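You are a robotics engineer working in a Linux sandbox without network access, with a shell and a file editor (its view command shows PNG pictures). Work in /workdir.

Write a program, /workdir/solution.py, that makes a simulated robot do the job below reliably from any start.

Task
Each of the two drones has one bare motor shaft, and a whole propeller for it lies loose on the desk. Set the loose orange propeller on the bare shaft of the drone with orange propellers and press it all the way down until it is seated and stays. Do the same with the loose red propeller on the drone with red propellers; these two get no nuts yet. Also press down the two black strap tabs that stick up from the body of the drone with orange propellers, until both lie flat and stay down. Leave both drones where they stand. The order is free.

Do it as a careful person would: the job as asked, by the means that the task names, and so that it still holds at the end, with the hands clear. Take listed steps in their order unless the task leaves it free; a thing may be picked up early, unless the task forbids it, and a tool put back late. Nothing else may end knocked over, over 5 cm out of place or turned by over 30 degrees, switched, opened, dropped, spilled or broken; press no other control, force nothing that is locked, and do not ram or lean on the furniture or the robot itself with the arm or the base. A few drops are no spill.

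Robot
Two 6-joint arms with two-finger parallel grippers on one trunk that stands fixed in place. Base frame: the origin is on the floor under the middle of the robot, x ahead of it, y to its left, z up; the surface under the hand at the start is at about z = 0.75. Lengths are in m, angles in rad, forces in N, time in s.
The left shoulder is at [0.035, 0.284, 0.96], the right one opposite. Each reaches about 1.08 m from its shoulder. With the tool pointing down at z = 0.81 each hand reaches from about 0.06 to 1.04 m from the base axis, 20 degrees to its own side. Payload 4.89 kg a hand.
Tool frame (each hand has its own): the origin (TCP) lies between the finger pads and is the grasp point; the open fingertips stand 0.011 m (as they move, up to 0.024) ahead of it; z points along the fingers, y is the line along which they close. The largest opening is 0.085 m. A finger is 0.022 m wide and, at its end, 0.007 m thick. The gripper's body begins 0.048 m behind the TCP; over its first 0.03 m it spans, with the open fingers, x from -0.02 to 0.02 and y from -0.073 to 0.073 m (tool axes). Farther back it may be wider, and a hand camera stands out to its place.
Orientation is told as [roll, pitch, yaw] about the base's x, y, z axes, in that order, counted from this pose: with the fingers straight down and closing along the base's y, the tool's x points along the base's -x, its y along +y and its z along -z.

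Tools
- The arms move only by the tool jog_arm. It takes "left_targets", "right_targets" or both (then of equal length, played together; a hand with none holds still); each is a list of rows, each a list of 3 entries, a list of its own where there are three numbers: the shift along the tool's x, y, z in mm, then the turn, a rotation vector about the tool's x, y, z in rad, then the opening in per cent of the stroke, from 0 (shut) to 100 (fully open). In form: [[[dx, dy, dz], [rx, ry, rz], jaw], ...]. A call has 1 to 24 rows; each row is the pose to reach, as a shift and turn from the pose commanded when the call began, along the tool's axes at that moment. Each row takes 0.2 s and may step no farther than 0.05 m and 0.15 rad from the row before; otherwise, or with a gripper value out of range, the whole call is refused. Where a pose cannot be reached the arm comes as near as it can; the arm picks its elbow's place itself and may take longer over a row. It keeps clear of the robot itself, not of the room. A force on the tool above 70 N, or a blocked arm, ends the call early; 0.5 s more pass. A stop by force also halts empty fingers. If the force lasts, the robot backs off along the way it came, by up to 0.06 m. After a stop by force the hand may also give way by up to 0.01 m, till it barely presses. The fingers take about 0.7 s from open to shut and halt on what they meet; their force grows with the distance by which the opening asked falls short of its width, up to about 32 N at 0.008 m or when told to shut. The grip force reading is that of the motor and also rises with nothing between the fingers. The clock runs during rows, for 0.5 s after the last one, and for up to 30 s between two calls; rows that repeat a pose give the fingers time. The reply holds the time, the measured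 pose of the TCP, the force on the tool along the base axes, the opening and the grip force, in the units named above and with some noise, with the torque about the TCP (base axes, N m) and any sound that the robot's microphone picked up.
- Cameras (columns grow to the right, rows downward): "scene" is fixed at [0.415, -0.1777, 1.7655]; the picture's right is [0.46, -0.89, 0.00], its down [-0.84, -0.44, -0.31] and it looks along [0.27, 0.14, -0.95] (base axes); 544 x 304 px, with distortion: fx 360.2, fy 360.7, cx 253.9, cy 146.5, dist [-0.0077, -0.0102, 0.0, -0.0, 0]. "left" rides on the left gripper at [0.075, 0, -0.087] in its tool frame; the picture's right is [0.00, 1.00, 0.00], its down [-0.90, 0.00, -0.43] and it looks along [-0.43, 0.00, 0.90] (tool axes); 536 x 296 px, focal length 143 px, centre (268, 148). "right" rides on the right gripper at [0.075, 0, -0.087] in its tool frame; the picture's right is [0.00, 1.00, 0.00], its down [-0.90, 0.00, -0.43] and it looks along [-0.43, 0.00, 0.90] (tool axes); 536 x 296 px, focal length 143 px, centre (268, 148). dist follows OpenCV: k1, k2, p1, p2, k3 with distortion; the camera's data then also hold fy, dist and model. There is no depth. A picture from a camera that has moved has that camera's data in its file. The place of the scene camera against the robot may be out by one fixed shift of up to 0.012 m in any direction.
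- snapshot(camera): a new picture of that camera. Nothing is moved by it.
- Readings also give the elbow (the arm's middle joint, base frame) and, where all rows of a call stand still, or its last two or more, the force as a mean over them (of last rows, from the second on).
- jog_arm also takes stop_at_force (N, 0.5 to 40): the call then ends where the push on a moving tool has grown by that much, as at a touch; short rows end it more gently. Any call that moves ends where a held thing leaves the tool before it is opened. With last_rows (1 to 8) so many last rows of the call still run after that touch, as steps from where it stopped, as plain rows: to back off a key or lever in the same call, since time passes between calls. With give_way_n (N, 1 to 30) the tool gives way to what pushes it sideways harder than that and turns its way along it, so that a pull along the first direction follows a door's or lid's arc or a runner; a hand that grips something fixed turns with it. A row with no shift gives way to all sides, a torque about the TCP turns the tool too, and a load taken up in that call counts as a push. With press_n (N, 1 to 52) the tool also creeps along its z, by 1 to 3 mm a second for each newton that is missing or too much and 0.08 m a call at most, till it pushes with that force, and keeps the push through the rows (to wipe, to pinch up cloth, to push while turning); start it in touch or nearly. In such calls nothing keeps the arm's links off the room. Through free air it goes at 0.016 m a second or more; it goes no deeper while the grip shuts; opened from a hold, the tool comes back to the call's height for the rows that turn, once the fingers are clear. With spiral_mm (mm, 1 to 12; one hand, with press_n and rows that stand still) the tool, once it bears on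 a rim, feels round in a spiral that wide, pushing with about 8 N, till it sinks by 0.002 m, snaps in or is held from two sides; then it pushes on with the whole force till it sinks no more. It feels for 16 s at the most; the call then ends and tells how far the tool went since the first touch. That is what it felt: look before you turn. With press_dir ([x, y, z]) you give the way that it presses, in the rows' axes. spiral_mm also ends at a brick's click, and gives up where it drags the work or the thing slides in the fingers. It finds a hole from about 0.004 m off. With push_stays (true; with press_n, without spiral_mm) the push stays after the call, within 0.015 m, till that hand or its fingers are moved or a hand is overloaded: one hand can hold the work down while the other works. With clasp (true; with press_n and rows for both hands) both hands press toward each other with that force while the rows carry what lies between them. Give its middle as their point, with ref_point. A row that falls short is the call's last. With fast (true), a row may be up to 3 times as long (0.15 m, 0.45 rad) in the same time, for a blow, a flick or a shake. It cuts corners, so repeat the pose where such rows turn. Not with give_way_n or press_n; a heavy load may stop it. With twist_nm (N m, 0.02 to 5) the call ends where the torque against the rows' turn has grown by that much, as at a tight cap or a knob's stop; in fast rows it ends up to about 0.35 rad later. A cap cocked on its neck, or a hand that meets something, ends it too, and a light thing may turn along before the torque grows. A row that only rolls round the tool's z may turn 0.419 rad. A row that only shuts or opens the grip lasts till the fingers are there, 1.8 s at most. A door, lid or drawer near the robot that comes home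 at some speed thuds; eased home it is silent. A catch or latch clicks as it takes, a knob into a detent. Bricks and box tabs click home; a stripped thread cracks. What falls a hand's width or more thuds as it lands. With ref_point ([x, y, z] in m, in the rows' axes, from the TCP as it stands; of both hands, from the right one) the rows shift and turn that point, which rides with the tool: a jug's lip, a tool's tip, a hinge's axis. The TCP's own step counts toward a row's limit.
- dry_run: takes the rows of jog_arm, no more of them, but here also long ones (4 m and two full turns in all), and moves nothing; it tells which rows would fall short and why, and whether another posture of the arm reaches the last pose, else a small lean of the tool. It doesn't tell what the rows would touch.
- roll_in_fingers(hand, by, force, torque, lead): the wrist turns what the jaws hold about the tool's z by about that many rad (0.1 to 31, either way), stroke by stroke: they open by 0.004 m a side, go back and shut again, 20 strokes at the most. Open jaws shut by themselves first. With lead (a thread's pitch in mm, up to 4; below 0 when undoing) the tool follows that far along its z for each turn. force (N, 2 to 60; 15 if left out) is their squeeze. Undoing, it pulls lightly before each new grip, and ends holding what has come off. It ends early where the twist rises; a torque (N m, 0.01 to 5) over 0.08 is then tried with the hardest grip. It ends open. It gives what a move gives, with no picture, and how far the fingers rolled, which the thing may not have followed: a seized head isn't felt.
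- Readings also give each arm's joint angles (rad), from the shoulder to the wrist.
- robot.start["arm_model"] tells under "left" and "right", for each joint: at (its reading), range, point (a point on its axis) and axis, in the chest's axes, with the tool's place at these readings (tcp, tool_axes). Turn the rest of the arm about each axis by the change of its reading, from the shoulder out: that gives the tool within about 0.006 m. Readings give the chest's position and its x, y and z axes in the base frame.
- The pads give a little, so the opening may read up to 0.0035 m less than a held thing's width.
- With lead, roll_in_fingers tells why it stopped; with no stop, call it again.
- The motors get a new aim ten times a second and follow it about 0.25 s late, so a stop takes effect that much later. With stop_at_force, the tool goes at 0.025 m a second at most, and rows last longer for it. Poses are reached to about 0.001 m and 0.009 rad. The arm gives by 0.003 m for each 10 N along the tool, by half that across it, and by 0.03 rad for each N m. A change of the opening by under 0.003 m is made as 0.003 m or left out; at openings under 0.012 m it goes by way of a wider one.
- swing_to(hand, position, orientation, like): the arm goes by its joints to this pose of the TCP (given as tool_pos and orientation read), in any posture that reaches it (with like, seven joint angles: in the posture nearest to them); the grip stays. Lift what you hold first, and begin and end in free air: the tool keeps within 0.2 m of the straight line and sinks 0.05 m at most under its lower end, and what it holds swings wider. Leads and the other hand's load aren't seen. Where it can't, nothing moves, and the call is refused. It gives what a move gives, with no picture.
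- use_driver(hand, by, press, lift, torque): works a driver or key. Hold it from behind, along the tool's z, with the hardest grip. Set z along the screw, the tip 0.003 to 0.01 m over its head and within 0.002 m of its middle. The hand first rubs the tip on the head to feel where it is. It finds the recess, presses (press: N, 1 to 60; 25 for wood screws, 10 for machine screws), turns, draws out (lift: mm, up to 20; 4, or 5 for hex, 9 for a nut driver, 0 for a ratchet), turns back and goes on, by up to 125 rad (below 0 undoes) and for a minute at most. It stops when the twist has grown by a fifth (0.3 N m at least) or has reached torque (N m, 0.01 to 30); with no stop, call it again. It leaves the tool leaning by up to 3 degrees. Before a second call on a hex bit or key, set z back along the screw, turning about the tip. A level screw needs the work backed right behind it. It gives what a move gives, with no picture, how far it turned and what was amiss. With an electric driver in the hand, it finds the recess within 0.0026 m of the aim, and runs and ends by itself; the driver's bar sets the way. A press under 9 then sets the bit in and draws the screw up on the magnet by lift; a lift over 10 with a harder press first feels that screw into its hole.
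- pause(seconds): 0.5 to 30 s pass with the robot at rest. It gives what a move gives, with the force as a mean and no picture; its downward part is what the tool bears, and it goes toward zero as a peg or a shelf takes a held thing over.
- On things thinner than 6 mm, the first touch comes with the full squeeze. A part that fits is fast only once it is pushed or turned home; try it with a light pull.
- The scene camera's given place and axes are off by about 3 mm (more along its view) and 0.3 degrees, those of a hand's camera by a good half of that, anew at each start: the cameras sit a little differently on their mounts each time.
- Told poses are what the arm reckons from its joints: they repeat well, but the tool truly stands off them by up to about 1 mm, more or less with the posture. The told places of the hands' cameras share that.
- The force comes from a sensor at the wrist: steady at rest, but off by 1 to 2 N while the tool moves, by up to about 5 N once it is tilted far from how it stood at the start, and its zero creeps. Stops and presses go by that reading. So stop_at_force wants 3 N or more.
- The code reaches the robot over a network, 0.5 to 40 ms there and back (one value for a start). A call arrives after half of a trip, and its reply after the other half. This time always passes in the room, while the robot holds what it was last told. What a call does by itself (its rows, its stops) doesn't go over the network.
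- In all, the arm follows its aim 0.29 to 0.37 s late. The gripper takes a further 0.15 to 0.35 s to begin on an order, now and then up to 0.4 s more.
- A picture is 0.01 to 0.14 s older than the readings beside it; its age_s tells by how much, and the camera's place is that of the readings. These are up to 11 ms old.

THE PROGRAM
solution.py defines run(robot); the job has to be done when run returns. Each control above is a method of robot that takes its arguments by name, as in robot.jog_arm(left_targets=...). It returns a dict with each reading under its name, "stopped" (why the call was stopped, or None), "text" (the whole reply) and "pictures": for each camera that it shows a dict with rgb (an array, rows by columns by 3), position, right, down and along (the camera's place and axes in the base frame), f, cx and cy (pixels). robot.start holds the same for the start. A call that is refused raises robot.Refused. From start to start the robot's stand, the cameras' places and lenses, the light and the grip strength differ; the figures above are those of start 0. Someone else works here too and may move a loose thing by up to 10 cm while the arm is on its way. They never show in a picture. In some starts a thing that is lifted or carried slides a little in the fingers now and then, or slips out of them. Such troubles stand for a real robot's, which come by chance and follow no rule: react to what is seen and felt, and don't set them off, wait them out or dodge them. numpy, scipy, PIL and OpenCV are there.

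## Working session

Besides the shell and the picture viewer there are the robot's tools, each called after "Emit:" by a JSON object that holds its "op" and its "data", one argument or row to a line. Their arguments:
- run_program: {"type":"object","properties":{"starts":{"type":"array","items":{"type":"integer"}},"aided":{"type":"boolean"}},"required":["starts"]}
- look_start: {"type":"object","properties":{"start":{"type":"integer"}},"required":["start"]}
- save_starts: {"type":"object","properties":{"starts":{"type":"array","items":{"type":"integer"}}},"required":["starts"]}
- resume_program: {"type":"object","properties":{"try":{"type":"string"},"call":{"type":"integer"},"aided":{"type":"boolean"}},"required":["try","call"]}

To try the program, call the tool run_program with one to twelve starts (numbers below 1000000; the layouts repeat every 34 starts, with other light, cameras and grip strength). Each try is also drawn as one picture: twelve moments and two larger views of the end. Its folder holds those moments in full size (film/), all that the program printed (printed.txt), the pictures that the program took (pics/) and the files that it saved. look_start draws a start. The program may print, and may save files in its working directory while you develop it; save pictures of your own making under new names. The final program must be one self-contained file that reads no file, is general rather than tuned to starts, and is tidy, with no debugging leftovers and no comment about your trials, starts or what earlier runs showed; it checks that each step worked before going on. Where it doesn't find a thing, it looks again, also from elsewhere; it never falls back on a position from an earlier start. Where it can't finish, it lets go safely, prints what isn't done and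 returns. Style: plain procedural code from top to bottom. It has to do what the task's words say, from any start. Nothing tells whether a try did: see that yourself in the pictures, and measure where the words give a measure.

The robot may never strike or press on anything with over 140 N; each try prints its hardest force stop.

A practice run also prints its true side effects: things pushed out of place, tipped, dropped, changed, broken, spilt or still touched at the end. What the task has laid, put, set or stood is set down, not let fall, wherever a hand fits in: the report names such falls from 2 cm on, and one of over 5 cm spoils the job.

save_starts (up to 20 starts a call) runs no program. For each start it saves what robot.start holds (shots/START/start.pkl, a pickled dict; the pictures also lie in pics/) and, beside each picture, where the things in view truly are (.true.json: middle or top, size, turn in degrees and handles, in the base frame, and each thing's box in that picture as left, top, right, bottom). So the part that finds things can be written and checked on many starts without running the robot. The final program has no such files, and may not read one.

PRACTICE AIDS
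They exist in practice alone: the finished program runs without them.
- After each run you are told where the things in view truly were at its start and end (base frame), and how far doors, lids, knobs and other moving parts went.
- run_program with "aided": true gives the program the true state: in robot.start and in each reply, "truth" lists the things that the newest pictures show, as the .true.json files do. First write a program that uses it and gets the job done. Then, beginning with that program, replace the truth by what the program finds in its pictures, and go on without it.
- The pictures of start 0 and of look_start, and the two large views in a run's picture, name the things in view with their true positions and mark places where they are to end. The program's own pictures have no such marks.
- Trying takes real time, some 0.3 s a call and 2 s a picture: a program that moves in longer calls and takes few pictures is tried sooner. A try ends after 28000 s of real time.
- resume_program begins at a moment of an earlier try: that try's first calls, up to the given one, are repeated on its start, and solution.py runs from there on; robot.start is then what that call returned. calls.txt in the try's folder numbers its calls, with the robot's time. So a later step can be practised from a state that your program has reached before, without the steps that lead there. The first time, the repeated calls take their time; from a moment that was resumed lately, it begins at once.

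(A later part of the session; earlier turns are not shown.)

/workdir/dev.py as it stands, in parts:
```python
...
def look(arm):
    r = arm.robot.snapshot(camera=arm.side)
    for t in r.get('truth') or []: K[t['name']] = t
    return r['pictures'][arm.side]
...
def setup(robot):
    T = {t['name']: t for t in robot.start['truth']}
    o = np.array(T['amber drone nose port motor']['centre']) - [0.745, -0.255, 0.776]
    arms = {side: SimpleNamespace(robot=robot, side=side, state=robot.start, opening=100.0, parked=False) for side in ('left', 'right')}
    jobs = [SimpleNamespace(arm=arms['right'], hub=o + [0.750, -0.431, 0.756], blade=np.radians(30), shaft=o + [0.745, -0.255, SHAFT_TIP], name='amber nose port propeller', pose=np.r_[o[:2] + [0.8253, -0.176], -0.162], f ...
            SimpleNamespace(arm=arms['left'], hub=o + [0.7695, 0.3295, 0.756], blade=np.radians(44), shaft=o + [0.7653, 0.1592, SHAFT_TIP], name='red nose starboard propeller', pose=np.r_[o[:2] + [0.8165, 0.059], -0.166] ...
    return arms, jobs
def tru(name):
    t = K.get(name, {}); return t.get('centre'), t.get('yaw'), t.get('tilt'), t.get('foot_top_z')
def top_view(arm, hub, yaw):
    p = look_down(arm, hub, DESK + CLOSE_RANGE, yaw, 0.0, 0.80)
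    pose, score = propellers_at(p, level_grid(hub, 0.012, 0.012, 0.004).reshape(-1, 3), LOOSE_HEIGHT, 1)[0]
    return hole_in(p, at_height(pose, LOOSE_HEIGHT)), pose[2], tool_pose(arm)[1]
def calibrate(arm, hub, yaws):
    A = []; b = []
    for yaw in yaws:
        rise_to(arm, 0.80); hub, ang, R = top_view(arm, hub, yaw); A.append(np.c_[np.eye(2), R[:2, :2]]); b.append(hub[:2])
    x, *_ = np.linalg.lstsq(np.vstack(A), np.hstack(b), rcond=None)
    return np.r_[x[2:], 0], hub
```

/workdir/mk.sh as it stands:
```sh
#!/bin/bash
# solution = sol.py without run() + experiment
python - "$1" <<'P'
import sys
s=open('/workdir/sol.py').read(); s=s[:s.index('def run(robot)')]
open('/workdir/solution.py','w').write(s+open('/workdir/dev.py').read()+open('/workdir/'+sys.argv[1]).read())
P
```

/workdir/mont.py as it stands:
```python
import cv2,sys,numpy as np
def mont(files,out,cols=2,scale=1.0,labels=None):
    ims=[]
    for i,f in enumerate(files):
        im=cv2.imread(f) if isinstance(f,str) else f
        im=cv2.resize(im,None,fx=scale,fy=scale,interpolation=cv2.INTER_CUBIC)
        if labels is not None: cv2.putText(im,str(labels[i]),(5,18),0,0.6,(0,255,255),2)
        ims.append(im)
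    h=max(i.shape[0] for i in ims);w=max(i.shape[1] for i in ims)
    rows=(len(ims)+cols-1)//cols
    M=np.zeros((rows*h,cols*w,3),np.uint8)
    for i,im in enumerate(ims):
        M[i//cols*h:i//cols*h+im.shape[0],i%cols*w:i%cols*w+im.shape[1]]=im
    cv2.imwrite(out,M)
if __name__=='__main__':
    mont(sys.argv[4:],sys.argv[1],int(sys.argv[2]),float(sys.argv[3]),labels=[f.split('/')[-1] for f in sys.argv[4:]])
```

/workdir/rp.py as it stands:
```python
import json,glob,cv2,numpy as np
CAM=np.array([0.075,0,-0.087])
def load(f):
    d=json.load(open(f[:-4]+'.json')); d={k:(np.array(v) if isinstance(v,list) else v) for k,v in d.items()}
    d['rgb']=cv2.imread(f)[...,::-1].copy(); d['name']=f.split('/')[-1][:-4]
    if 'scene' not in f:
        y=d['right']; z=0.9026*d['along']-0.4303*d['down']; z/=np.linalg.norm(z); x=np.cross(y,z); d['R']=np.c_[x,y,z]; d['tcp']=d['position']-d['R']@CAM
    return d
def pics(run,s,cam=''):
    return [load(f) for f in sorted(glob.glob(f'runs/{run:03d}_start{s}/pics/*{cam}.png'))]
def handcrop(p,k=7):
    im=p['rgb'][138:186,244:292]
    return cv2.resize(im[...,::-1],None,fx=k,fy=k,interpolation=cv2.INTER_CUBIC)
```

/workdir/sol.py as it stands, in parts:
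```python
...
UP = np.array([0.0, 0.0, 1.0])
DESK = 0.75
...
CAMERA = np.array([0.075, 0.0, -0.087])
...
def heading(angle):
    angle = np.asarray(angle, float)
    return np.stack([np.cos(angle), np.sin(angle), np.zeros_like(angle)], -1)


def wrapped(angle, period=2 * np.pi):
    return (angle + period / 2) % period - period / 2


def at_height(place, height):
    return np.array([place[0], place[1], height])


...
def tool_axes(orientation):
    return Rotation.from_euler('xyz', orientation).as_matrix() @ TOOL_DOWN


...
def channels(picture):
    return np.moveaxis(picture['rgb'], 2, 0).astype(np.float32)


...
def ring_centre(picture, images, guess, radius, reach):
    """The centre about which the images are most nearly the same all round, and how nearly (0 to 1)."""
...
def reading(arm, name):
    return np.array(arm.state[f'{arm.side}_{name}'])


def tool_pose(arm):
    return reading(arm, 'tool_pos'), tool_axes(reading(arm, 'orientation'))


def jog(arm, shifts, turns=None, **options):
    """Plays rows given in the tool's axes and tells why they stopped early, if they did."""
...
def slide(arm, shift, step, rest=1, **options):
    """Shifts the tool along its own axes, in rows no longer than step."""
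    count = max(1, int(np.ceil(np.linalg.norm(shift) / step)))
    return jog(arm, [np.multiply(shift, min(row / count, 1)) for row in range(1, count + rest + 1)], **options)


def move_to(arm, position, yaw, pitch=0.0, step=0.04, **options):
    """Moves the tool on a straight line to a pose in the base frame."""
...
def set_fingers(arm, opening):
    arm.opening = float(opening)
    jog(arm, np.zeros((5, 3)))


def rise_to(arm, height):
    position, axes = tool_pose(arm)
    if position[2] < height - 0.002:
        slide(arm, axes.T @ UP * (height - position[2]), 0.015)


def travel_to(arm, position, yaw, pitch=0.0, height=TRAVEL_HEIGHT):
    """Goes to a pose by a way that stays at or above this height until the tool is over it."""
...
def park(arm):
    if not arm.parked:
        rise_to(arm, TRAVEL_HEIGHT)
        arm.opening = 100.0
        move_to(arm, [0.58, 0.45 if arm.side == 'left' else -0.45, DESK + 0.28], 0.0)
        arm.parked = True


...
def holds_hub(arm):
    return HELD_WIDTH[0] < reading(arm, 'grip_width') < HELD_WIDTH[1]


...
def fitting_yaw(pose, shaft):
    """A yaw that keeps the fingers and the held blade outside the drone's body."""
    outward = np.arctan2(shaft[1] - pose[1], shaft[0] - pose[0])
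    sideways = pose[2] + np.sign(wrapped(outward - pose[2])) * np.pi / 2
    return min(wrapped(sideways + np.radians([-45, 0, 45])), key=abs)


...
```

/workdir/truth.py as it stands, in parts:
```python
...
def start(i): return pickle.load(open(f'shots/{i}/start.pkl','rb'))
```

View /workdir/view/a.png

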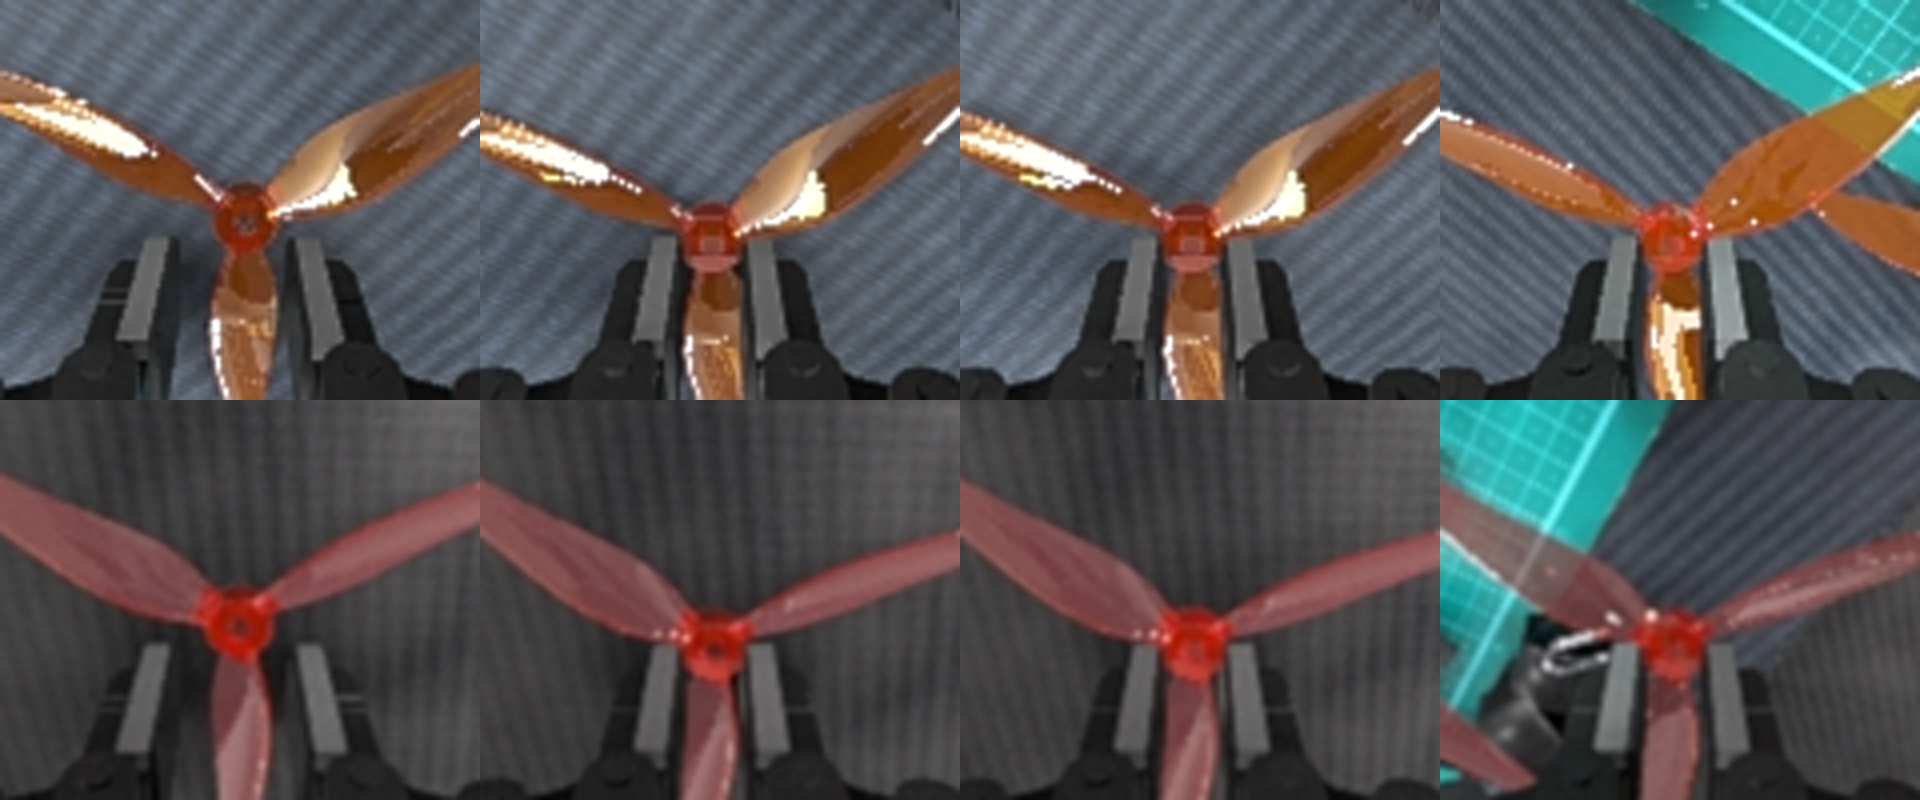

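```bash
cd /workdir && ls runs/023_start0; grep -v "tab\|shaft" runs/023_start0/printed.txt | cut -c1-150 | head -60; echo; grep -v "tab\|shaft" runs/023_start1/printed.txt | cut -c1-150 | head -70
```

```text
calls.txt
film
film.png
pics
printed.txt
solution.py
  drone [ 0.8261 -0.1796 -0.1633] [0.12 0.96 0.96 0.92]
  drone [ 0.8168  0.0589 -0.1858] [0.87 0.13 0.69 0.97]
  pressed nose [ 0.8355 -0.1623  0.8417] True
  pressed tail [ 0.8719 -0.2155  0.8403] True
  drone [ 0.8263 -0.1797 -0.167 ] [0.13 0.97 0.95 0.93]
  drone [ 0.826  -0.1799 -0.167 ] [0.13 0.96 0.94 0.9 ]
  propeller orange [ 0.750825   -0.4367125   0.52725536]
  hole [ 751.1 -432.   756. ] 0.95
  hole [ 750.9 -432.3  756. ] 0.96
  down 0.7772 [1.02 0.04] 21.3
  shut 0.0135 [10.73 -2.58] [11.75 -2.54] 19.1
  lifted 0.0135 [10.59 -2.25] [11.61 -2.2 ] 21.0
  probe right 0 [ 0.63 -0.1 ] [ 0.44 -0.35] depth 7.0 IN slid [-0.7   0.31] 0.0132
  press depth 16.2 False 0.0132
  press depth 16.5 False 0.0132
orange False 20.1 88.0
  drone [ 0.8178  0.0587 -0.197 ] [0.86 0.16 0.7  0.97]
  propeller red [0.769925   0.327375   0.80650804]
  hole [768.9 329.8 756. ] 0.98
  down 0.7742 [-0.98 -0.16] 50.9
  shut 0.0135 [12.12  0.53] [11.14  0.37] 45.9
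  lifted 0.0135 [12.55  0.55] [11.56  0.39] 47.7
  probe left 0 [-0.47  0.06] [-0.36 -0.16] depth 1.4 miss slid [-0.03 -0.22] 0.0135
  probe left 1 [ 0.14 -0.37] [-0.08 -0.76] depth 1.3 miss slid [-0.23 -0.35] 0.0135
  probe left 2 [0.02 0.26] [-0.03 -0.02] depth 1.1 miss slid [-0.44  0.19] 0.0129
  probe left 3 [0.97 0.13] [0.47 0.15] depth 1.2 miss slid [ 1.92 -0.33] 0.0129
  probe left 4 [-0.77  0.25] [-1.02  0.03] depth 1.2 miss slid [ 1.73 -0.11] 0.0129
  drone [ 0.8192  0.0624 -0.1783] [0.84 0.15 0.7  0.73]
  propeller red [0.76415    0.323475   0.58350536]
  hole [762.9 324.3 756. ] 0.97
  down 0.7735 [-0.1   0.26] 54.3
  shut 0.0135 [12.94  0.62] [12.84  0.88] 44.0
  lifted 0.0135 [12.67  0.66] [12.57  0.91] 48.0
  probe left 0 [-0.51  0.21] [-0.34  0.32] depth 1.6 miss slid [-0.54 -0.15] 0.0135
  probe left 1 [-0.15 -0.22] [-0.01 -0.25] depth 1.7 miss slid [-0.32  0.62] 0.0135
  drone [ 0.8184  0.0616 -0.182 ] [0.87 0.14 0.8  0.8 ]
  propeller red [0.7589875  0.3224     0.49600536]
  hole [760.6 321.7 756. ] 0.98
  down 0.7742 [-0.79  0.24] 53.0
  shut 0.0129 [13.29  0.28] [12.5   0.52] 30.2
  lifted 0.0129 [13.35  0.3 ] [12.56  0.54] 33.2
  probe left 0 [-0.1   0.99] [-0.23  0.66] depth 1.4 miss slid [0.96 0.34] 0.0129
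  probe left 1 [0.11 0.08] [-0.05 -0.03] depth 1.4 miss slid [1.1  0.41] 0.0129
  probe left 2 [-0.65 -0.42] [-0.52 -0.73] depth 1.4 miss slid [ 0.78 -0.25] 0.0129
  probe left 3 [-0.03 -0.63] [ 0.3  -0.68] depth 1.5 miss slid [1.04 0.1 ] 0.0129
  probe left 4 [-0.26  0.1 ] [-0.4  -0.29] depth 1.4 miss slid [0.91 0.14] 0.0129
  probe left 5 [0.49 0.41] [0.21 0.46] depth 1.2 miss slid [0.91 0.12] 0.0129
  probe left 6 [1.05 0.4 ] [0.92 0.06] depth 1.5 miss slid [0.67 0.06] 0.0129
  probe left 7 [ 1.31 -0.36] [ 0.92 -0.5 ] depth 1.0 miss slid [1.03 0.31] 0.0123
  drone [ 0.8187  0.0621 -0.1895] [0.87 0.12 0.81 0.97]
  propeller red [0.7606    0.3339375 0.01875  ]
  hole [761.3 333.8 756. ] 0.97
  down 0.7741 [-1.17 -0.09] 38.2
  shut 0.0135 [10.88  0.96] [9.71 0.87] 35.2
  lifted 0.0135 [11.33  0.76] [10.15  0.67] 41.0
  probe left 0 [-0.44  0.49] [-0.44  0.13] depth 1.4 miss slid [ 1.2  -0.34] 0.0135
  probe left 1 [ 0.55 -0.83] [ 0.52 -0.25] depth 1.2 miss slid [1.26 0.04] 0.0132
  probe left 2 [-0.22 -0.39] [-0.55 -0.62] depth 1.4 miss slid [ 1.71 -0.1 ] 0.0132
  probe left 3 [-0.02  0.11] [-0.1 -0.3] depth 1.4 miss slid [ 1.51 -0.01] 0.0132
  probe left 4 [0.56 0.46] [0.59 0.24] depth 1.4 miss slid [ 1.3  -0.21] 0.0132

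  drone [ 0.7743 -0.0781 -0.1595] [0.06 0.98 0.97 0.96]
  drone [ 0.7692  0.1584 -0.167 ] [0.86 0.21 0.69 0.91]
  pressed nose [ 0.7838 -0.0611  0.8414] True
  pressed tail [ 0.8204 -0.114   0.8405] True
  drone [ 0.7743 -0.0774 -0.1708] [0.12 0.98 0.96 0.96]
  drone [ 0.774  -0.0764 -0.1633] [0.06 0.99 0.97 0.98]
  propeller orange [ 0.700025   -0.3319125   0.49600536]
  hole [ 698.8 -330.8  756. ] 0.97
  down 0.7777 [0.82 0.28] 26.6
  shut 0.0136 [11.88 -0.66] [12.7  -0.39] 22.0
  lifted 0.0136 [12.29 -0.71] [13.11 -0.44] 21.6
  probe right 0 [-0.15 -0.07] [0.14 0.1 ] depth 1.5 miss slid [-1.05 -0.66] 0.0136
  probe right 1 [ 0.18 -0.11] [ 0.36 -0.13] depth 1.3 miss slid [-1.49 -0.69] 0.0136
  probe right 2 [0.14 0.15] [-0.32 -0.06] depth 1.3 miss slid [-0.91 -0.37] 0.0136
  probe right 3 [-0.34  0.44] [-0.4   0.57] depth 0.2 miss slid [-0.95 -0.57] 0.0136
  probe right 4 [-0.78 -0.09] [-1.07 -0.54] depth 1.3 miss slid [-1.52 -0.76] 0.0136
  probe right 5 [0.25 0.22] [0.09 0.1 ] depth 1.7 miss slid [-1.19 -0.19] 0.0133
  probe right 6 [ 0.44 -0.48] [ 0.24 -0.37] depth -1.2 miss slid [-1.34 -0.63] 0.0133
  probe right 7 [ 0.49 -0.25] [ 0.65 -0.09] depth 0.5 miss slid [-0.98 -0.34] 0.0133
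  probe right 8 [0.34 0.61] [0.32 0.24] depth 2.0 miss slid [-1.21 -0.59] 0.0133
  probe right 9 [-0.42 -1.01] [-0.09 -0.99] depth 0.4 miss slid [-0.96 -0.22] 0.0133
  probe right 10 [0.9  0.18] [0.7  0.15] depth 2.2 miss slid [-1.15 -0.52] 0.0133
  probe right 11 [-0.21  0.98] [-0.21  0.75] depth 2.5 miss slid [-1.18 -0.56] 0.0133
  STOP stopped in row 3 (right hand): the held thing left the tool; the commanded pose is now the measured one [ 0.7323 -0.215   0.8416] 0.0
  drone [ 0.7718 -0.0782 -0.2158] [-0.07  0.99  0.95  0.97]
  propeller orange [ 0.7294625  -0.16945     2.01726876]
  drone [ 0.7719 -0.0789 -0.2045] [-0.06  0.99  0.96  0.98]
  propeller orange [ 0.7254125 -0.1719375 -0.03125  ]
  hole [ 730.1 -171.2  756. ] 0.99
  hole [ 729.8 -171.3  756. ] 0.99
  down 0.7798 [1.62 0.49] 30.6
  shut 0.0143 [ 9.11 -0.64] [10.73 -0.15] 24.1
  lifted 0.0136 [ 9.38 -0.66] [11.   -0.17] 29.0
  probe right 0 [-0.47 -0.46] [-0.11 -0.24] depth 4.8 miss slid [-0.12 -0.49] 0.0136
  probe right 1 [ 0.47 -0.01] [ 0.74 -0.21] depth 4.9 miss slid [-0.1  -0.77] 0.0136
  probe right 2 [0.14 0.89] [0.22 0.44] depth 4.8 miss slid [-0.33 -0.65] 0.0136
  probe right 3 [-0.2  0.1] [-0.21 -0.04] depth 5.1 miss slid [-0.38 -0.82] 0.0136
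  probe right 4 [-0.32 -0.17] [-0.15 -0.2 ] depth 5.1 miss slid [-0.16 -0.54] 0.0136
  probe right 5 [ 0.36 -0.18] [ 0.52 -0.21] depth 4.9 miss slid [-0.1  -0.77] 0.0136
  probe right 6 [-0.8   0.32] [-0.69  0.38] depth 4.8 miss slid [-0.25 -0.81] 0.0136
  probe right 7 [0.6  0.05] [0.77 0.02] depth 5.6 miss slid [-0.2  -0.86] 0.0136
  probe right 8 [0.5  0.81] [0.7  0.91] depth 3.7 miss slid [-1.25 -0.51] 0.0136
  probe right 9 [-1.63  0.28] [-1.69 -0.36] depth 7.1 IN slid [-1.35 -0.28] 0.0133
  press depth 9.8 False 0.0133
  press depth 10.1 False 0.0133
orange False 17.9 375.9
  drone [ 0.7692  0.1589 -0.1708] [0.78 0.18 0.74 0.86]
  propeller red [0.7194375  0.42825    0.80650804]
  hole [719.7 430.1 756. ] 0.97
  down 0.7746 [-0.63  0.21] 45.3
  shut 0.0133 [13.32 -0.42] [12.69 -0.21] 41.7
  lifted 0.0133 [13.39  0.04] [12.76  0.25] 49.7
  drone [ 0.7698  0.1589 -0.1745] [0.79 0.17 0.73 0.86]
  propeller red [0.7025375  0.4270875  0.44387902]
  hole [703.7 426.9 756. ] 0.97
  down 0.7748 [-0.81  0.25] 42.9
  shut 0.0136 [12.39 -0.07] [11.58  0.17] 32.6
  lifted 0.0136 [12.68 -0.26] [ 1.187e+01 -1.000e-02] 42.0
  probe left 0 [-0.25  0.18] [-0.39  0.2 ] depth 2.6 miss slid [0.16 0.09] 0.0136
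  probe left 1 [ 0.2  -0.57] [ 0.23 -0.93] depth 1.7 miss slid [-0.18  0.25] 0.0136
  probe left 2 [0.85 0.35] [0.71 0.38] depth 2.0 miss slid [ 0.25 -0.01] 0.0136
  probe left 3 [ 0.08 -0.37] [ 0.13 -0.09] depth 7.7 IN slid [-0.09  0.31] 0.0136
  press depth 18.9 True 0.0136
red True 498.6 380.5
```

```bash
cd /workdir && cat > e23.py <<'E'
CORNER = np.array([-0.011, 0, 0.024])
def run(robot):
    arms, jobs = setup(robot)
    for j in jobs:
        arm = j.arm; hub = j.hub; blade = j.blade; arm.opening = 28.0
        travel_to(arm, at_height(hub, 0.88), 0)
        c, hub = calibrate(arm, hub, [blade - 2.1, blade])
        print(arm.side, 'c', c[:2] * 1000); zt = None
        s = -1 if arm.side == 'right' else 1
        for cfg, h, psi, d in ((2, 0.7, 0, -2), (2, 0.7, 8, -3), (2, 2.0, 8, -3), (1, 0.7, 0, 2), (1, 0.7, 8, 0), (1, 2, 8, 0)):
            arm.opening = 28.0; pitch = 0.6
            hub, ang, R = top_view(arm, hub, blade); blade = blade + wrapped(ang - blade, 2 * np.pi / 3); true = hub - R @ c
            b = blade if cfg == 1 else blade - np.pi
            yaw = (blade if cfg == 1 else blade - np.pi / 3) + np.radians(psi * s); R = tool_axes([0, pitch, yaw]); out = heading(yaw) * (1 if cfg == 1 else -1)
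            def tcp(dist, z): return at_height(true + out * dist, z) - R @ CORNER
            move_to(arm, tcp(0.014, j.floor + 0.03), yaw, pitch)
            if zt is None:
                move_to(arm, tcp(0.014, j.floor - 0.006), yaw, pitch, step=0.003, stop_at_force=4); p, Q = tool_pose(arm); zt = (p + Q @ CORNER)[2]; print('touch', zt, reading(arm, 'force'), reading(arm, 'joint angles')); rise_to(arm, p[2] + 0.01)
            move_to(arm, tcp(0.014, zt + 0.001 + h / 1000), yaw, pitch, step=0.004); look(arm)
            arm.opening = 20.0; move_to(arm, tcp(d / 1000, zt + 0.001 + h / 1000), yaw, pitch, step=0.002, stop_at_force=5); F = reading(arm, 'force'); look(arm); t0 = tru(j.name); set_fingers(arm, 0); w = reading(arm, 'grip_width'); p0, R0 = tool_pose(arm)
            slide(arm, R0.T @ UP * 0.012, 0.006); look(arm); t = tru(j.name); w2 = reading(arm, 'grip_width')
            slide(arm, R0.T @ UP * -0.012, 0.006, stop_at_force=4); p1, R1 = tool_pose(arm); set_fingers(arm, 22); slide(arm, R0.T @ out * 0.004, 0.003); slide(arm, R0.T @ UP * 0.03, 0.02)
            hub, ang, R = top_view(arm, hub, blade); rel = hub - R @ c - (p1 + R1 @ CORNER)
            print(' cfg', cfg, 'h %.1f(%.1f) psi %d' % (h, ((p0 + R0 @ CORNER)[2] - zt) * 1000, psi), 'w', w, w2, 'tilt', t0[2], t[2], 'z', t[0][2], 'hub beyond corner %.1f side %.1f' % (-1000 * rel @ out, 1000 * rel @ R1[:, 1]), 'psi %.1f' % (s * np.degrees(wrapped(yaw - ang + (cfg - 1) * np.pi / 3, 2 * np.pi / 3))))
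            blade = blade + wrapped(ang - blade, 2 * np.pi / 3)
        park(arm)
E
./mk.sh e23.py
```

```text
(no output)
```

Emit:
{"op": "run_program", "data": {
  "starts": [3],
  "aided": true
}}

```text
start 3: the program ran to its end; ended at 286 s after 215 calls; force stops 0; side effects: none; picture: runs/027_start3/film.png
truly, at the start (base frame, m): amber drone nose port motor middle [0.695, -0.205, 0.776], turned to -0.0 degrees (shut 0.0, open 360.0); red drone nose starboard motor middle [0.715, 0.209, 0.776], turned to 0.0 degrees (shut 0.0, open 360.0); amber drone nose strap tab middle [0.789, -0.075, 0.808], turned to 70.0 degrees (shut 0.0, open 70.0); amber drone tail strap tab middle [0.814, -0.201, 0.817], turned to 70.0 degrees (shut 0.0, open 70.0); red drone nose strap tab middle [0.777, 0.147, 0.796], turned to -0.0 degrees (shut 0.0, open 70.0); red drone nose battery strap middle [0.772, 0.122, 0.79], slid to -0.0 (shut -0.003, open 0.003); red-propeller drone middle [0.767, 0.109, 0.777], turned -99.0 degrees; red tail starboard propeller middle [0.844, 0.199, 0.786], turned -90.0 degrees; tied strap bundle middle [0.831, 0.247, 0.77], turned -88.0 degrees; red drone tail starboard motor middle [0.847, 0.187, 0.776], turned to -0.3 degrees (shut 0.0, open 360.0); red drone tail battery strap middle [0.811, 0.09, 0.792], slid to -0.0 (shut -0.003, open 0.003); red nose starboard propeller middle [0.713, 0.371, 0.754], turned -90.0 degrees; red nose port propeller middle [0.69, 0.019, 0.786], turned -89.0 degrees; red drone tail strap tab middle [0.807, 0.065, 0.797], turned to -0.0 degrees (shut 0.0, open 70.0); red drone nose port motor middle [0.686, 0.031, 0.775], turned to 0.3 degrees (shut 0.0, open 360.0); red drone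 power socket middle [0.865, 0.099, 0.807], turned to 8.0 degrees (shut -15.0, open 45.0)
truly, at the end (base frame, m): amber drone nose port motor middle [0.695, -0.205, 0.776], turned to -0.0 degrees (shut 0.0, open 360.0); red drone nose starboard motor middle [0.715, 0.209, 0.776], turned to 0.0 degrees (shut 0.0, open 360.0); amber drone nose strap tab middle [0.789, -0.075, 0.808], turned to 70.0 degrees (shut 0.0, open 70.0); amber drone tail strap tab middle [0.814, -0.201, 0.817], turned to 70.0 degrees (shut 0.0, open 70.0); amber nose port propeller middle [0.708, -0.414, 0.757], turned -46.0 degrees; red nose starboard propeller middle [0.707, 0.371, 0.754], turned -140.0 degrees; drone video goggles middle [0.743, -0.592, 0.801], turned -20.0 degrees; padded pouch middle [0.87, -0.378, 0.77]; amber tail port propeller middle [0.818, -0.221, 0.788], turned -90.0 degrees; yellow battery black lead middle [0.893, 0.498, 0.758]; tied strap bundle middle [0.831, 0.247, 0.77], turned -88.0 degrees; amber drone tail port motor middle [0.827, -0.228, 0.776], turned to -0.0 degrees (shut 0.0, open 360.0); yellow battery red lead middle [0.901, 0.499, 0.762]; yellow battery plug middle [0.899, 0.424, 0.754], turned -180.0 degrees; red drone nose strap tab middle [0.777, 0.147, 0.796], turned to -0.0 degrees (shut 0.0, open 70.0); yellow battery middle [0.895, 0.6, 0.768], turned -90.0 degrees
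truly, parts that move: amber drone nose port motor turns from 0 (shut) to 360 (open) degrees: -0 at the start, -0 to -0 on the way, -0 at the end; red drone nose starboard motor turns from 0 (shut) to 360 (open) degrees: 0 at the start, 0 to 0 on the way, 0 at the end; amber drone nose strap tab turns from 0 (shut) to 70 (open) degrees: 70 at the start, 70 to 70 on the way, 70 at the end; amber drone tail strap tab turns from 0 (shut) to 70 (open) degrees: 70 at the start, 70 to 70 on the way, 70 at the end; red drone nose strap tab turns from 0 (shut) to 70 (open) degrees: -0 at the start, -0 to -0 on the way, -0 at the end; red drone nose battery strap slides from -3 (shut) to 3 (open) mm: -0 at the start, -0 to -0 on the way, -0 at the end; red drone tail starboard motor turns from 0 (shut) to 360 (open) degrees: -0.3 at the start, -0.3 to -0.3 on the way, -0.3 at the end; red drone tail battery strap slides from -3 (shut) to 3 (open) mm: -0 at the start, -0 to -0 on the way, -0 at the end
right c [-0.3  -0.33]
touch 0.7528898755222803 [-2.4  0.8  1.6] [-0.21  0.86  0.    1.26  1.54  1.39  0.27]
 cfg 2 h 0.7(2.0) psi 0 w 0.0136 0.0136 tilt 0 0 z 0.769 hub beyond corner 4.5 side 0.0 psi 4.7
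 cfg 2 h 0.7(2.3) psi 8 w 0.0133 0.0133 tilt 0 0 z 0.769 hub beyond corner 2.6 side 0.5 psi 13.9
 cfg 2 h 2.0(3.3) psi 8 w 0.0136 0.0136 tilt 0 1 z 0.769 hub beyond corner 2.1 side -0.0 psi 13.1
  STOP stopped in row 3 (right hand): the held thing left the tool; the commanded pose is now the measured one [ 0.72 -0.38  0.79] 0.0
 cfg 1 h 0.7(6.2) psi 0 w 0.0 0.0 tilt 0 0 z 0.757 hub beyond corner 7.6 side 0.4 psi 11.9
  STOP stopped in row 3 (right hand): the held thing left the tool; the commanded pose is now the measured one [ 0.71 -0.39  0.79] 0.0
 cfg 1 h 0.7(2.7) psi 8 w 0.0133 0.0 tilt 0 0 z 0.757 hub beyond corner 8.3 side 3.5 psi 16.0
  STOP stopped in row 3 (right hand): the held thing left the tool; the commanded pose is now the measured one [ 0.7  -0.39  0.79] 0.0
 cfg 1 h 2.0(3.0) psi 8 w 0.0133 0.0 tilt 0 0 z 0.757 hub beyond corner 7.6 side -2.6 psi 15.3
left c [-0.5  -1.24]
touch 0.7493631953248396 [1.7 0.5 2.5] [-0.08  0.94  0.    1.12  1.48  1.75 -0.27]
 cfg 2 h 0.7(1.6) psi 0 w 0.0133 0.0133 tilt 0 2 z 0.766 hub beyond corner 2.7 side -0.9 psi 11.7
 cfg 2 h 0.7(1.8) psi 8 w 0.0136 0.0136 tilt 0 2 z 0.766 hub beyond corner 1.4 side -0.8 psi 16.7
 cfg 2 h 2.0(3.0) psi 8 w 0.0136 0.0136 tilt 0 1 z 0.766 hub beyond corner 1.1 side -0.5 psi 19.6
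  STOP stopped in row 3 (left hand): the held thing left the tool; the commanded pose is now the measured one [0.74 0.37 0.79] 0.0
 cfg 1 h 0.7(3.5) psi 0 w 0.0124 0.0 tilt 3 0 z 0.754 hub beyond corner 8.6 side 1.4 psi 5.9
 cfg 1 h 0.7(1.9) psi 8 w 0.0136 0.0136 tilt 3 3 z 0.765 hub beyond corner 4.4 side -0.7 psi 14.6
 cfg 1 h 2.0(2.6) psi 8 w 0.0136 0.0136 tilt 3 3 z 0.766 hub beyond corner 3.1 side -0.4 psi 13.0
```

```bash
cd /workdir && python -c "
from rp import *
from mont import mont
ims=[];lab=[]
for cam in ('right','left'):
    P=[p for p in pics(27,3,cam) if abs(p['R'][2,2])<0.9]
    for p in [P[0],P[2],P[5],P[8]]:
        im=p['rgb'][125:225,208:328,::-1]
        ims.append(cv2.resize(im,None,fx=4,fy=4,interpolation=cv2.INTER_CUBIC)); lab.append(p['name'])
mont(ims,'view/a.png',4,1,lab)
"
```

```text
(no output)
```

View /workdir/view/a.png

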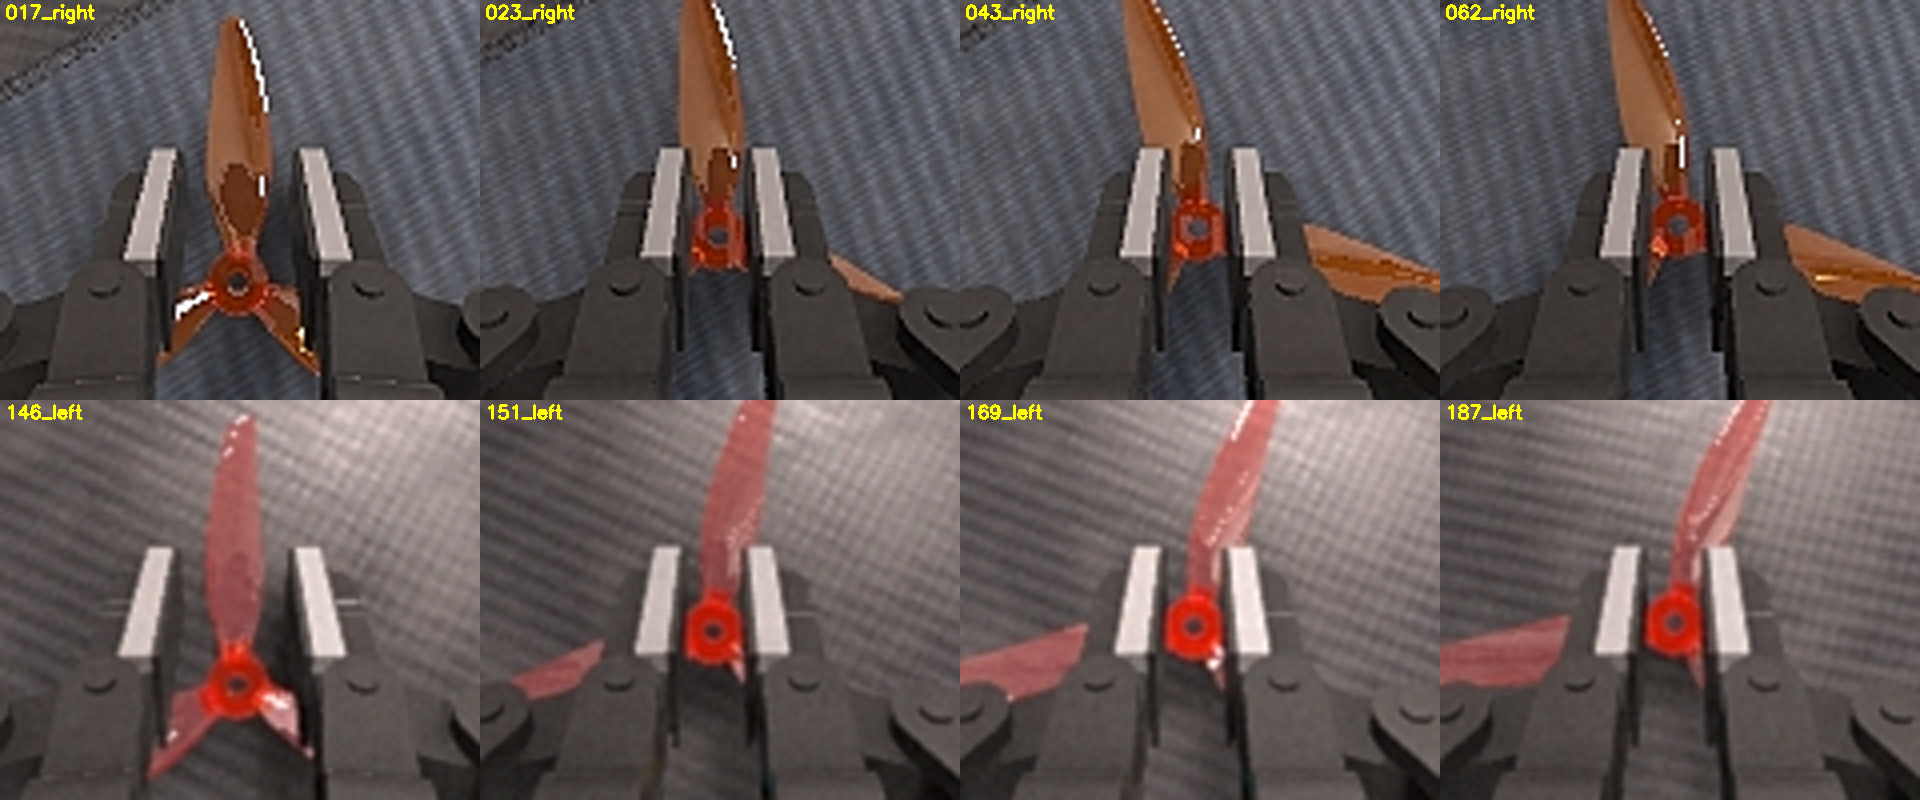

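```bash
cd /workdir && cat > t7.py <<'E'
from rp import *
import sol
from sol import *
np.set_printoptions(precision=2,suppress=True)
CORNER=np.array([-0.011,0,0.024])
for cam,floor,c in (('right',0.753,[-0.3,-0.33]),('left',0.750,[-0.5,-1.24])):
    P=[p for p in pics(27,3,cam) if abs(p['R'][2,2])<0.9][:9]
    for i,p in enumerate(P):
        R=p['R']; corner=p['tcp']+R@CORNER; out=-R[:,0]*[1,1,0]; out/=np.linalg.norm(out)
        z=floor+0.004+(0.012 if i%3==2 else 0)
        g=at_height(corner+out*(0.014 if i%3==0 else 0.002),z)
        red,green,_=channels(p)
        h,s=ring_centre(p,[red-green],g,0.0048,0.004)
        print(cam,p['name'],'beyond %.2f side %.2f corner z %.1f score %.2f'%(1000*(h-corner)@out+c[0],1000*(h-corner)@R[:,1]-c[1],(corner[2]-floor)*1000,s))
E
python t7.py
```

```text
right 017_right beyond 15.00 side -0.15 corner z 3.8 score 0.93
right 019_right beyond 4.57 side 0.17 corner z 3.7 score 0.88
right 023_right beyond 4.44 side 0.01 corner z 15.5 score 0.96
right 037_right beyond 14.84 side -0.77 corner z 2.3 score 0.93
right 039_right beyond 1.90 side 0.09 corner z 3.4 score 0.88
right 043_right beyond 2.53 side -0.23 corner z 15.2 score 0.95
right 056_right beyond 15.12 side -0.07 corner z 4.6 score 0.94
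right 058_right beyond 1.30 side 0.47 corner z 4.7 score 0.93
right 062_right beyond 1.98 side -0.01 corner z 16.3 score 0.98
left 146_left beyond 14.80 side 0.70 corner z 1.1 score 0.92
left 148_left beyond 2.15 side -0.35 corner z 1.0 score 0.94
left 151_left beyond 2.64 side -0.23 corner z 13.2 score 0.98
left 164_left beyond 14.53 side -0.00 corner z 1.1 score 0.93
left 166_left beyond 0.88 side -0.17 corner z 1.3 score 0.95
left 169_left beyond 1.53 side -0.17 corner z 13.1 score 0.99
left 182_left beyond 14.11 side 0.06 corner z 3.1 score 0.92
left 184_left beyond -0.23 side -0.46 corner z 2.7 score 0.96
left 187_left beyond 0.85 side -0.08 corner z 14.8 score 0.99
```

```bash
cd /workdir && cat > t8.py <<'E'
import pickle,numpy as np
from sol import *
np.set_printoptions(precision=2,suppress=True)
for s in range(0,12):
    st=pickle.load(open(f'shots/{s}/start.pkl','rb'))
    out=[]
    for side in ('left','right'):
        R=tool_axes(st[side+'_orientation']); p=st['pictures'][side]
        out+= [R.T@(np.array(p['position'])-st[side+'_tool_pos'])*1000, R.T@np.array(p['along']), round(p['f'],1), p['rgb'].shape]
    print(s,*out)
E
python t8.py
```

```text
0 [ 75.39  -0.4  -87.52] [-0.43  0.    0.9 ] 142.9 (296, 536, 3) [ 75.1   -0.65 -88.3 ] [-0.43  0.    0.9 ] 142.9 (296, 536, 3)
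1 [ 75.8  -0.1 -87.4] [-0.43  0.    0.9 ] 142.9 (296, 536, 3) [ 75.3  -0.6 -88.5] [-0.43  0.    0.9 ] 142.9 (296, 536, 3)
2 [ 75.7   0.1 -87.2] [-0.43  0.    0.9 ] 142.9 (296, 536, 3) [ 75.6   -0.71 -88.  ] [-0.43  0.    0.9 ] 142.9 (296, 536, 3)
3 [ 75.07  -0.8  -87.15] [-0.43 -0.    0.9 ] 142.9 (296, 536, 3) [ 74.3  -0.7 -88.3] [-0.43  0.    0.9 ] 142.9 (296, 536, 3)
4 [ 75.2   -0.65 -87.1 ] [-0.43 -0.    0.9 ] 142.9 (296, 536, 3) [ 74.4  -0.6 -88.7] [-0.43 -0.    0.9 ] 142.9 (296, 536, 3)
5 [ 74.63  -0.7  -87.25] [-0.43 -0.    0.9 ] 142.9 (296, 536, 3) [ 74.42  -0.05 -88.55] [-0.43 -0.    0.9 ] 142.9 (296, 536, 3)
6 [ 74.33  -0.35 -87.15] [-0.43 -0.    0.9 ] 142.9 (296, 536, 3) [ 74.6    0.42 -88.8 ] [-0.43 -0.    0.9 ] 142.9 (296, 536, 3)
7 [ 75.33  -0.25 -87.35] [-0.43 -0.    0.9 ] 142.9 (296, 536, 3) [ 75.02  -0.52 -87.85] [-0.43 -0.    0.9 ] 142.9 (296, 536, 3)
8 [ 75.8   -0.07 -87.3 ] [-0.43  0.    0.9 ] 142.9 (296, 536, 3) [ 75.5  -0.6 -88.2] [-0.43  0.    0.9 ] 142.9 (296, 536, 3)
9 [ 74.4   0.2 -87.4] [-0.43 -0.    0.9 ] 142.9 (296, 536, 3) [ 75.1   0.7 -88.5] [-0.43  0.    0.9 ] 142.9 (296, 536, 3)
10 [ 75.4    0.27 -87.5 ] [-0.43  0.    0.9 ] 142.9 (296, 536, 3) [ 75.7   0.  -88.2] [-0.43  0.    0.9 ] 142.9 (296, 536, 3)
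11 [ 75.5   1.  -87.2] [-0.43 -0.    0.9 ] 142.9 (296, 536, 3) [ 76.1   0.2 -88.4] [-0.43 -0.    0.9 ] 142.9 (296, 536, 3)
```

```bash
cd /workdir && cat > e24.py <<'E'
CORNER = np.array([-0.011, 0, 0.024]); LEAN = 0.77
def corner_of(arm):
    p, R = tool_pose(arm); return p + R @ CORNER
def corner_to(arm, place, yaw, **options):
    return move_to(arm, place - tool_axes([0, LEAN, yaw]) @ CORNER, yaw, LEAN, **options)
def shift(arm, d, step, **options):
    return slide(arm, tool_pose(arm)[1].T @ d, step, **options)
def ring(picture, guess, reach=0.004):
    red, green, _ = channels(picture); return ring_centre(picture, [red - green], guess, 0.0048, reach)
def level(yaw): return np.array([heading(yaw), heading(yaw + np.pi / 2), UP])
def grab(arm, j, hub, blade, s, close=0):
    arm.opening = 28.0
    hub, ang, R = top_view(arm, hub, blade); blade = blade + wrapped(ang - blade, 2 * np.pi / 3)
    yaw = wrapped(blade + np.pi + s * np.radians(15), 2 * np.pi / 3); out = heading(yaw)
    corner_to(arm, at_height(hub - 0.013 * out, DESK + 0.04), yaw); corner_to(arm, at_height(hub - 0.013 * out, DESK + 0.012), yaw)
    corner_to(arm, at_height(hub - 0.013 * out, DESK - 0.008), yaw, step=0.003, stop_at_force=4); floor = corner_of(arm)[2]
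    hub, sc = ring(look(arm), at_height(hub, floor + 0.004))
    arm.opening = 20.0; corner_to(arm, at_height(hub + 0.001 * out, floor + 0.002), yaw, step=0.002)
    set_fingers(arm, close); h = corner_of(arm)[2] - floor
    shift(arm, 0.012 * UP, 0.006); c = corner_of(arm); hole, sc = ring(look(arm), c + 0.002 * out + (0.004 - h) * UP)
    held = level(yaw) @ (hole - c)
    print(arm.side, 'floor %.4f h %.1f' % (floor, h * 1000), 'held', held * 1000, round(sc, 2), reading(arm, 'grip_width'), reading(arm, 'grip_force'), tru(j.name))
    return held, yaw, c
def run(robot):
    arms, jobs = setup(robot)
    for j in jobs:
        arm = j.arm; s = -1 if arm.side == 'right' else 1
        travel_to(arm, at_height(j.hub, 0.88), 0)
        held, yaw0, c0 = grab(arm, j, j.hub, j.blade, s)
        yaw = fitting_yaw(j.pose, j.shaft); L = level(yaw); shaft = j.shaft
        shift(arm, 0.05 * UP, 0.015)
        for i in range(8):
            R = tool_axes([0, LEAN, yaw]); spot = shaft - (R @ (CAMERA - CORNER)) * [1, 1, 0] + (0.010 - held[2]) * UP
            corner_to(arm, spot, yaw, step=0.02)
            pic = look(arm); p, Q = tool_pose(arm); c = corner_of(arm); t = tru(j.name)
            hole, s1 = ring(pic, c + held @ L); shaft, s2 = ring_centre(pic, [channels(pic).mean(0)], shaft, 0.0042, 0.003)
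            held = L @ (hole - c)
            target = shaft - held @ L + 0.0065 * UP
            corner_to(arm, target + 0.004 * UP, yaw); shift(arm, -0.004 * UP, 0.004)
            for k in range(5):
                err = (target - corner_of(arm)) * [1, 1, 0]
                if np.linalg.norm(err) < 0.00015: break
                Q = tool_pose(arm)[1]; jog(arm, np.array([err + 0.004 * UP, err + 0.004 * UP, err, err]) @ Q)
            e0 = L @ (corner_of(arm) - target); look(arm)
            stopped = shift(arm, -(0.0025 + 0.006 + e0[2]) * UP, 0.0012, stop_at_force=3)
            e1 = L @ (corner_of(arm) - target)
            print(i, 'cam', Q.T @ (pic['position'] - p) * 1000, 'held', held[:2] * 1000, '%.2f' % s1, 'shaft', shaft[:2] * 1000, '%.2f' % s2, 'tilt', t[2], k, e0[:2] * 1000, e1[:2] * 1000, 'depth %.1f' % (-1000 * e1[2] - 2.5), 'miss' if stopped else 'IN', reading(arm, 'grip_width'))
            if i == 7 and not stopped:
                jog(arm, np.zeros((4, 3)), press_n=20, press_dir=(tool_pose(arm)[1].T @ -UP).tolist()); print('press', (L @ (corner_of(arm) - target))[2] * -1000 - 2.5, 'snap' in arm.state['text']); look(arm); print(tru(j.name))
                break
            shift(arm, (0.002 - e1[2]) * UP, 0.002)
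            if not holds_hub(arm): break
        set_fingers(arm, 24); shift(arm, 0.06 * UP, 0.02); park(arm)
E
./mk.sh e24.py
```

```text
(no output)
```

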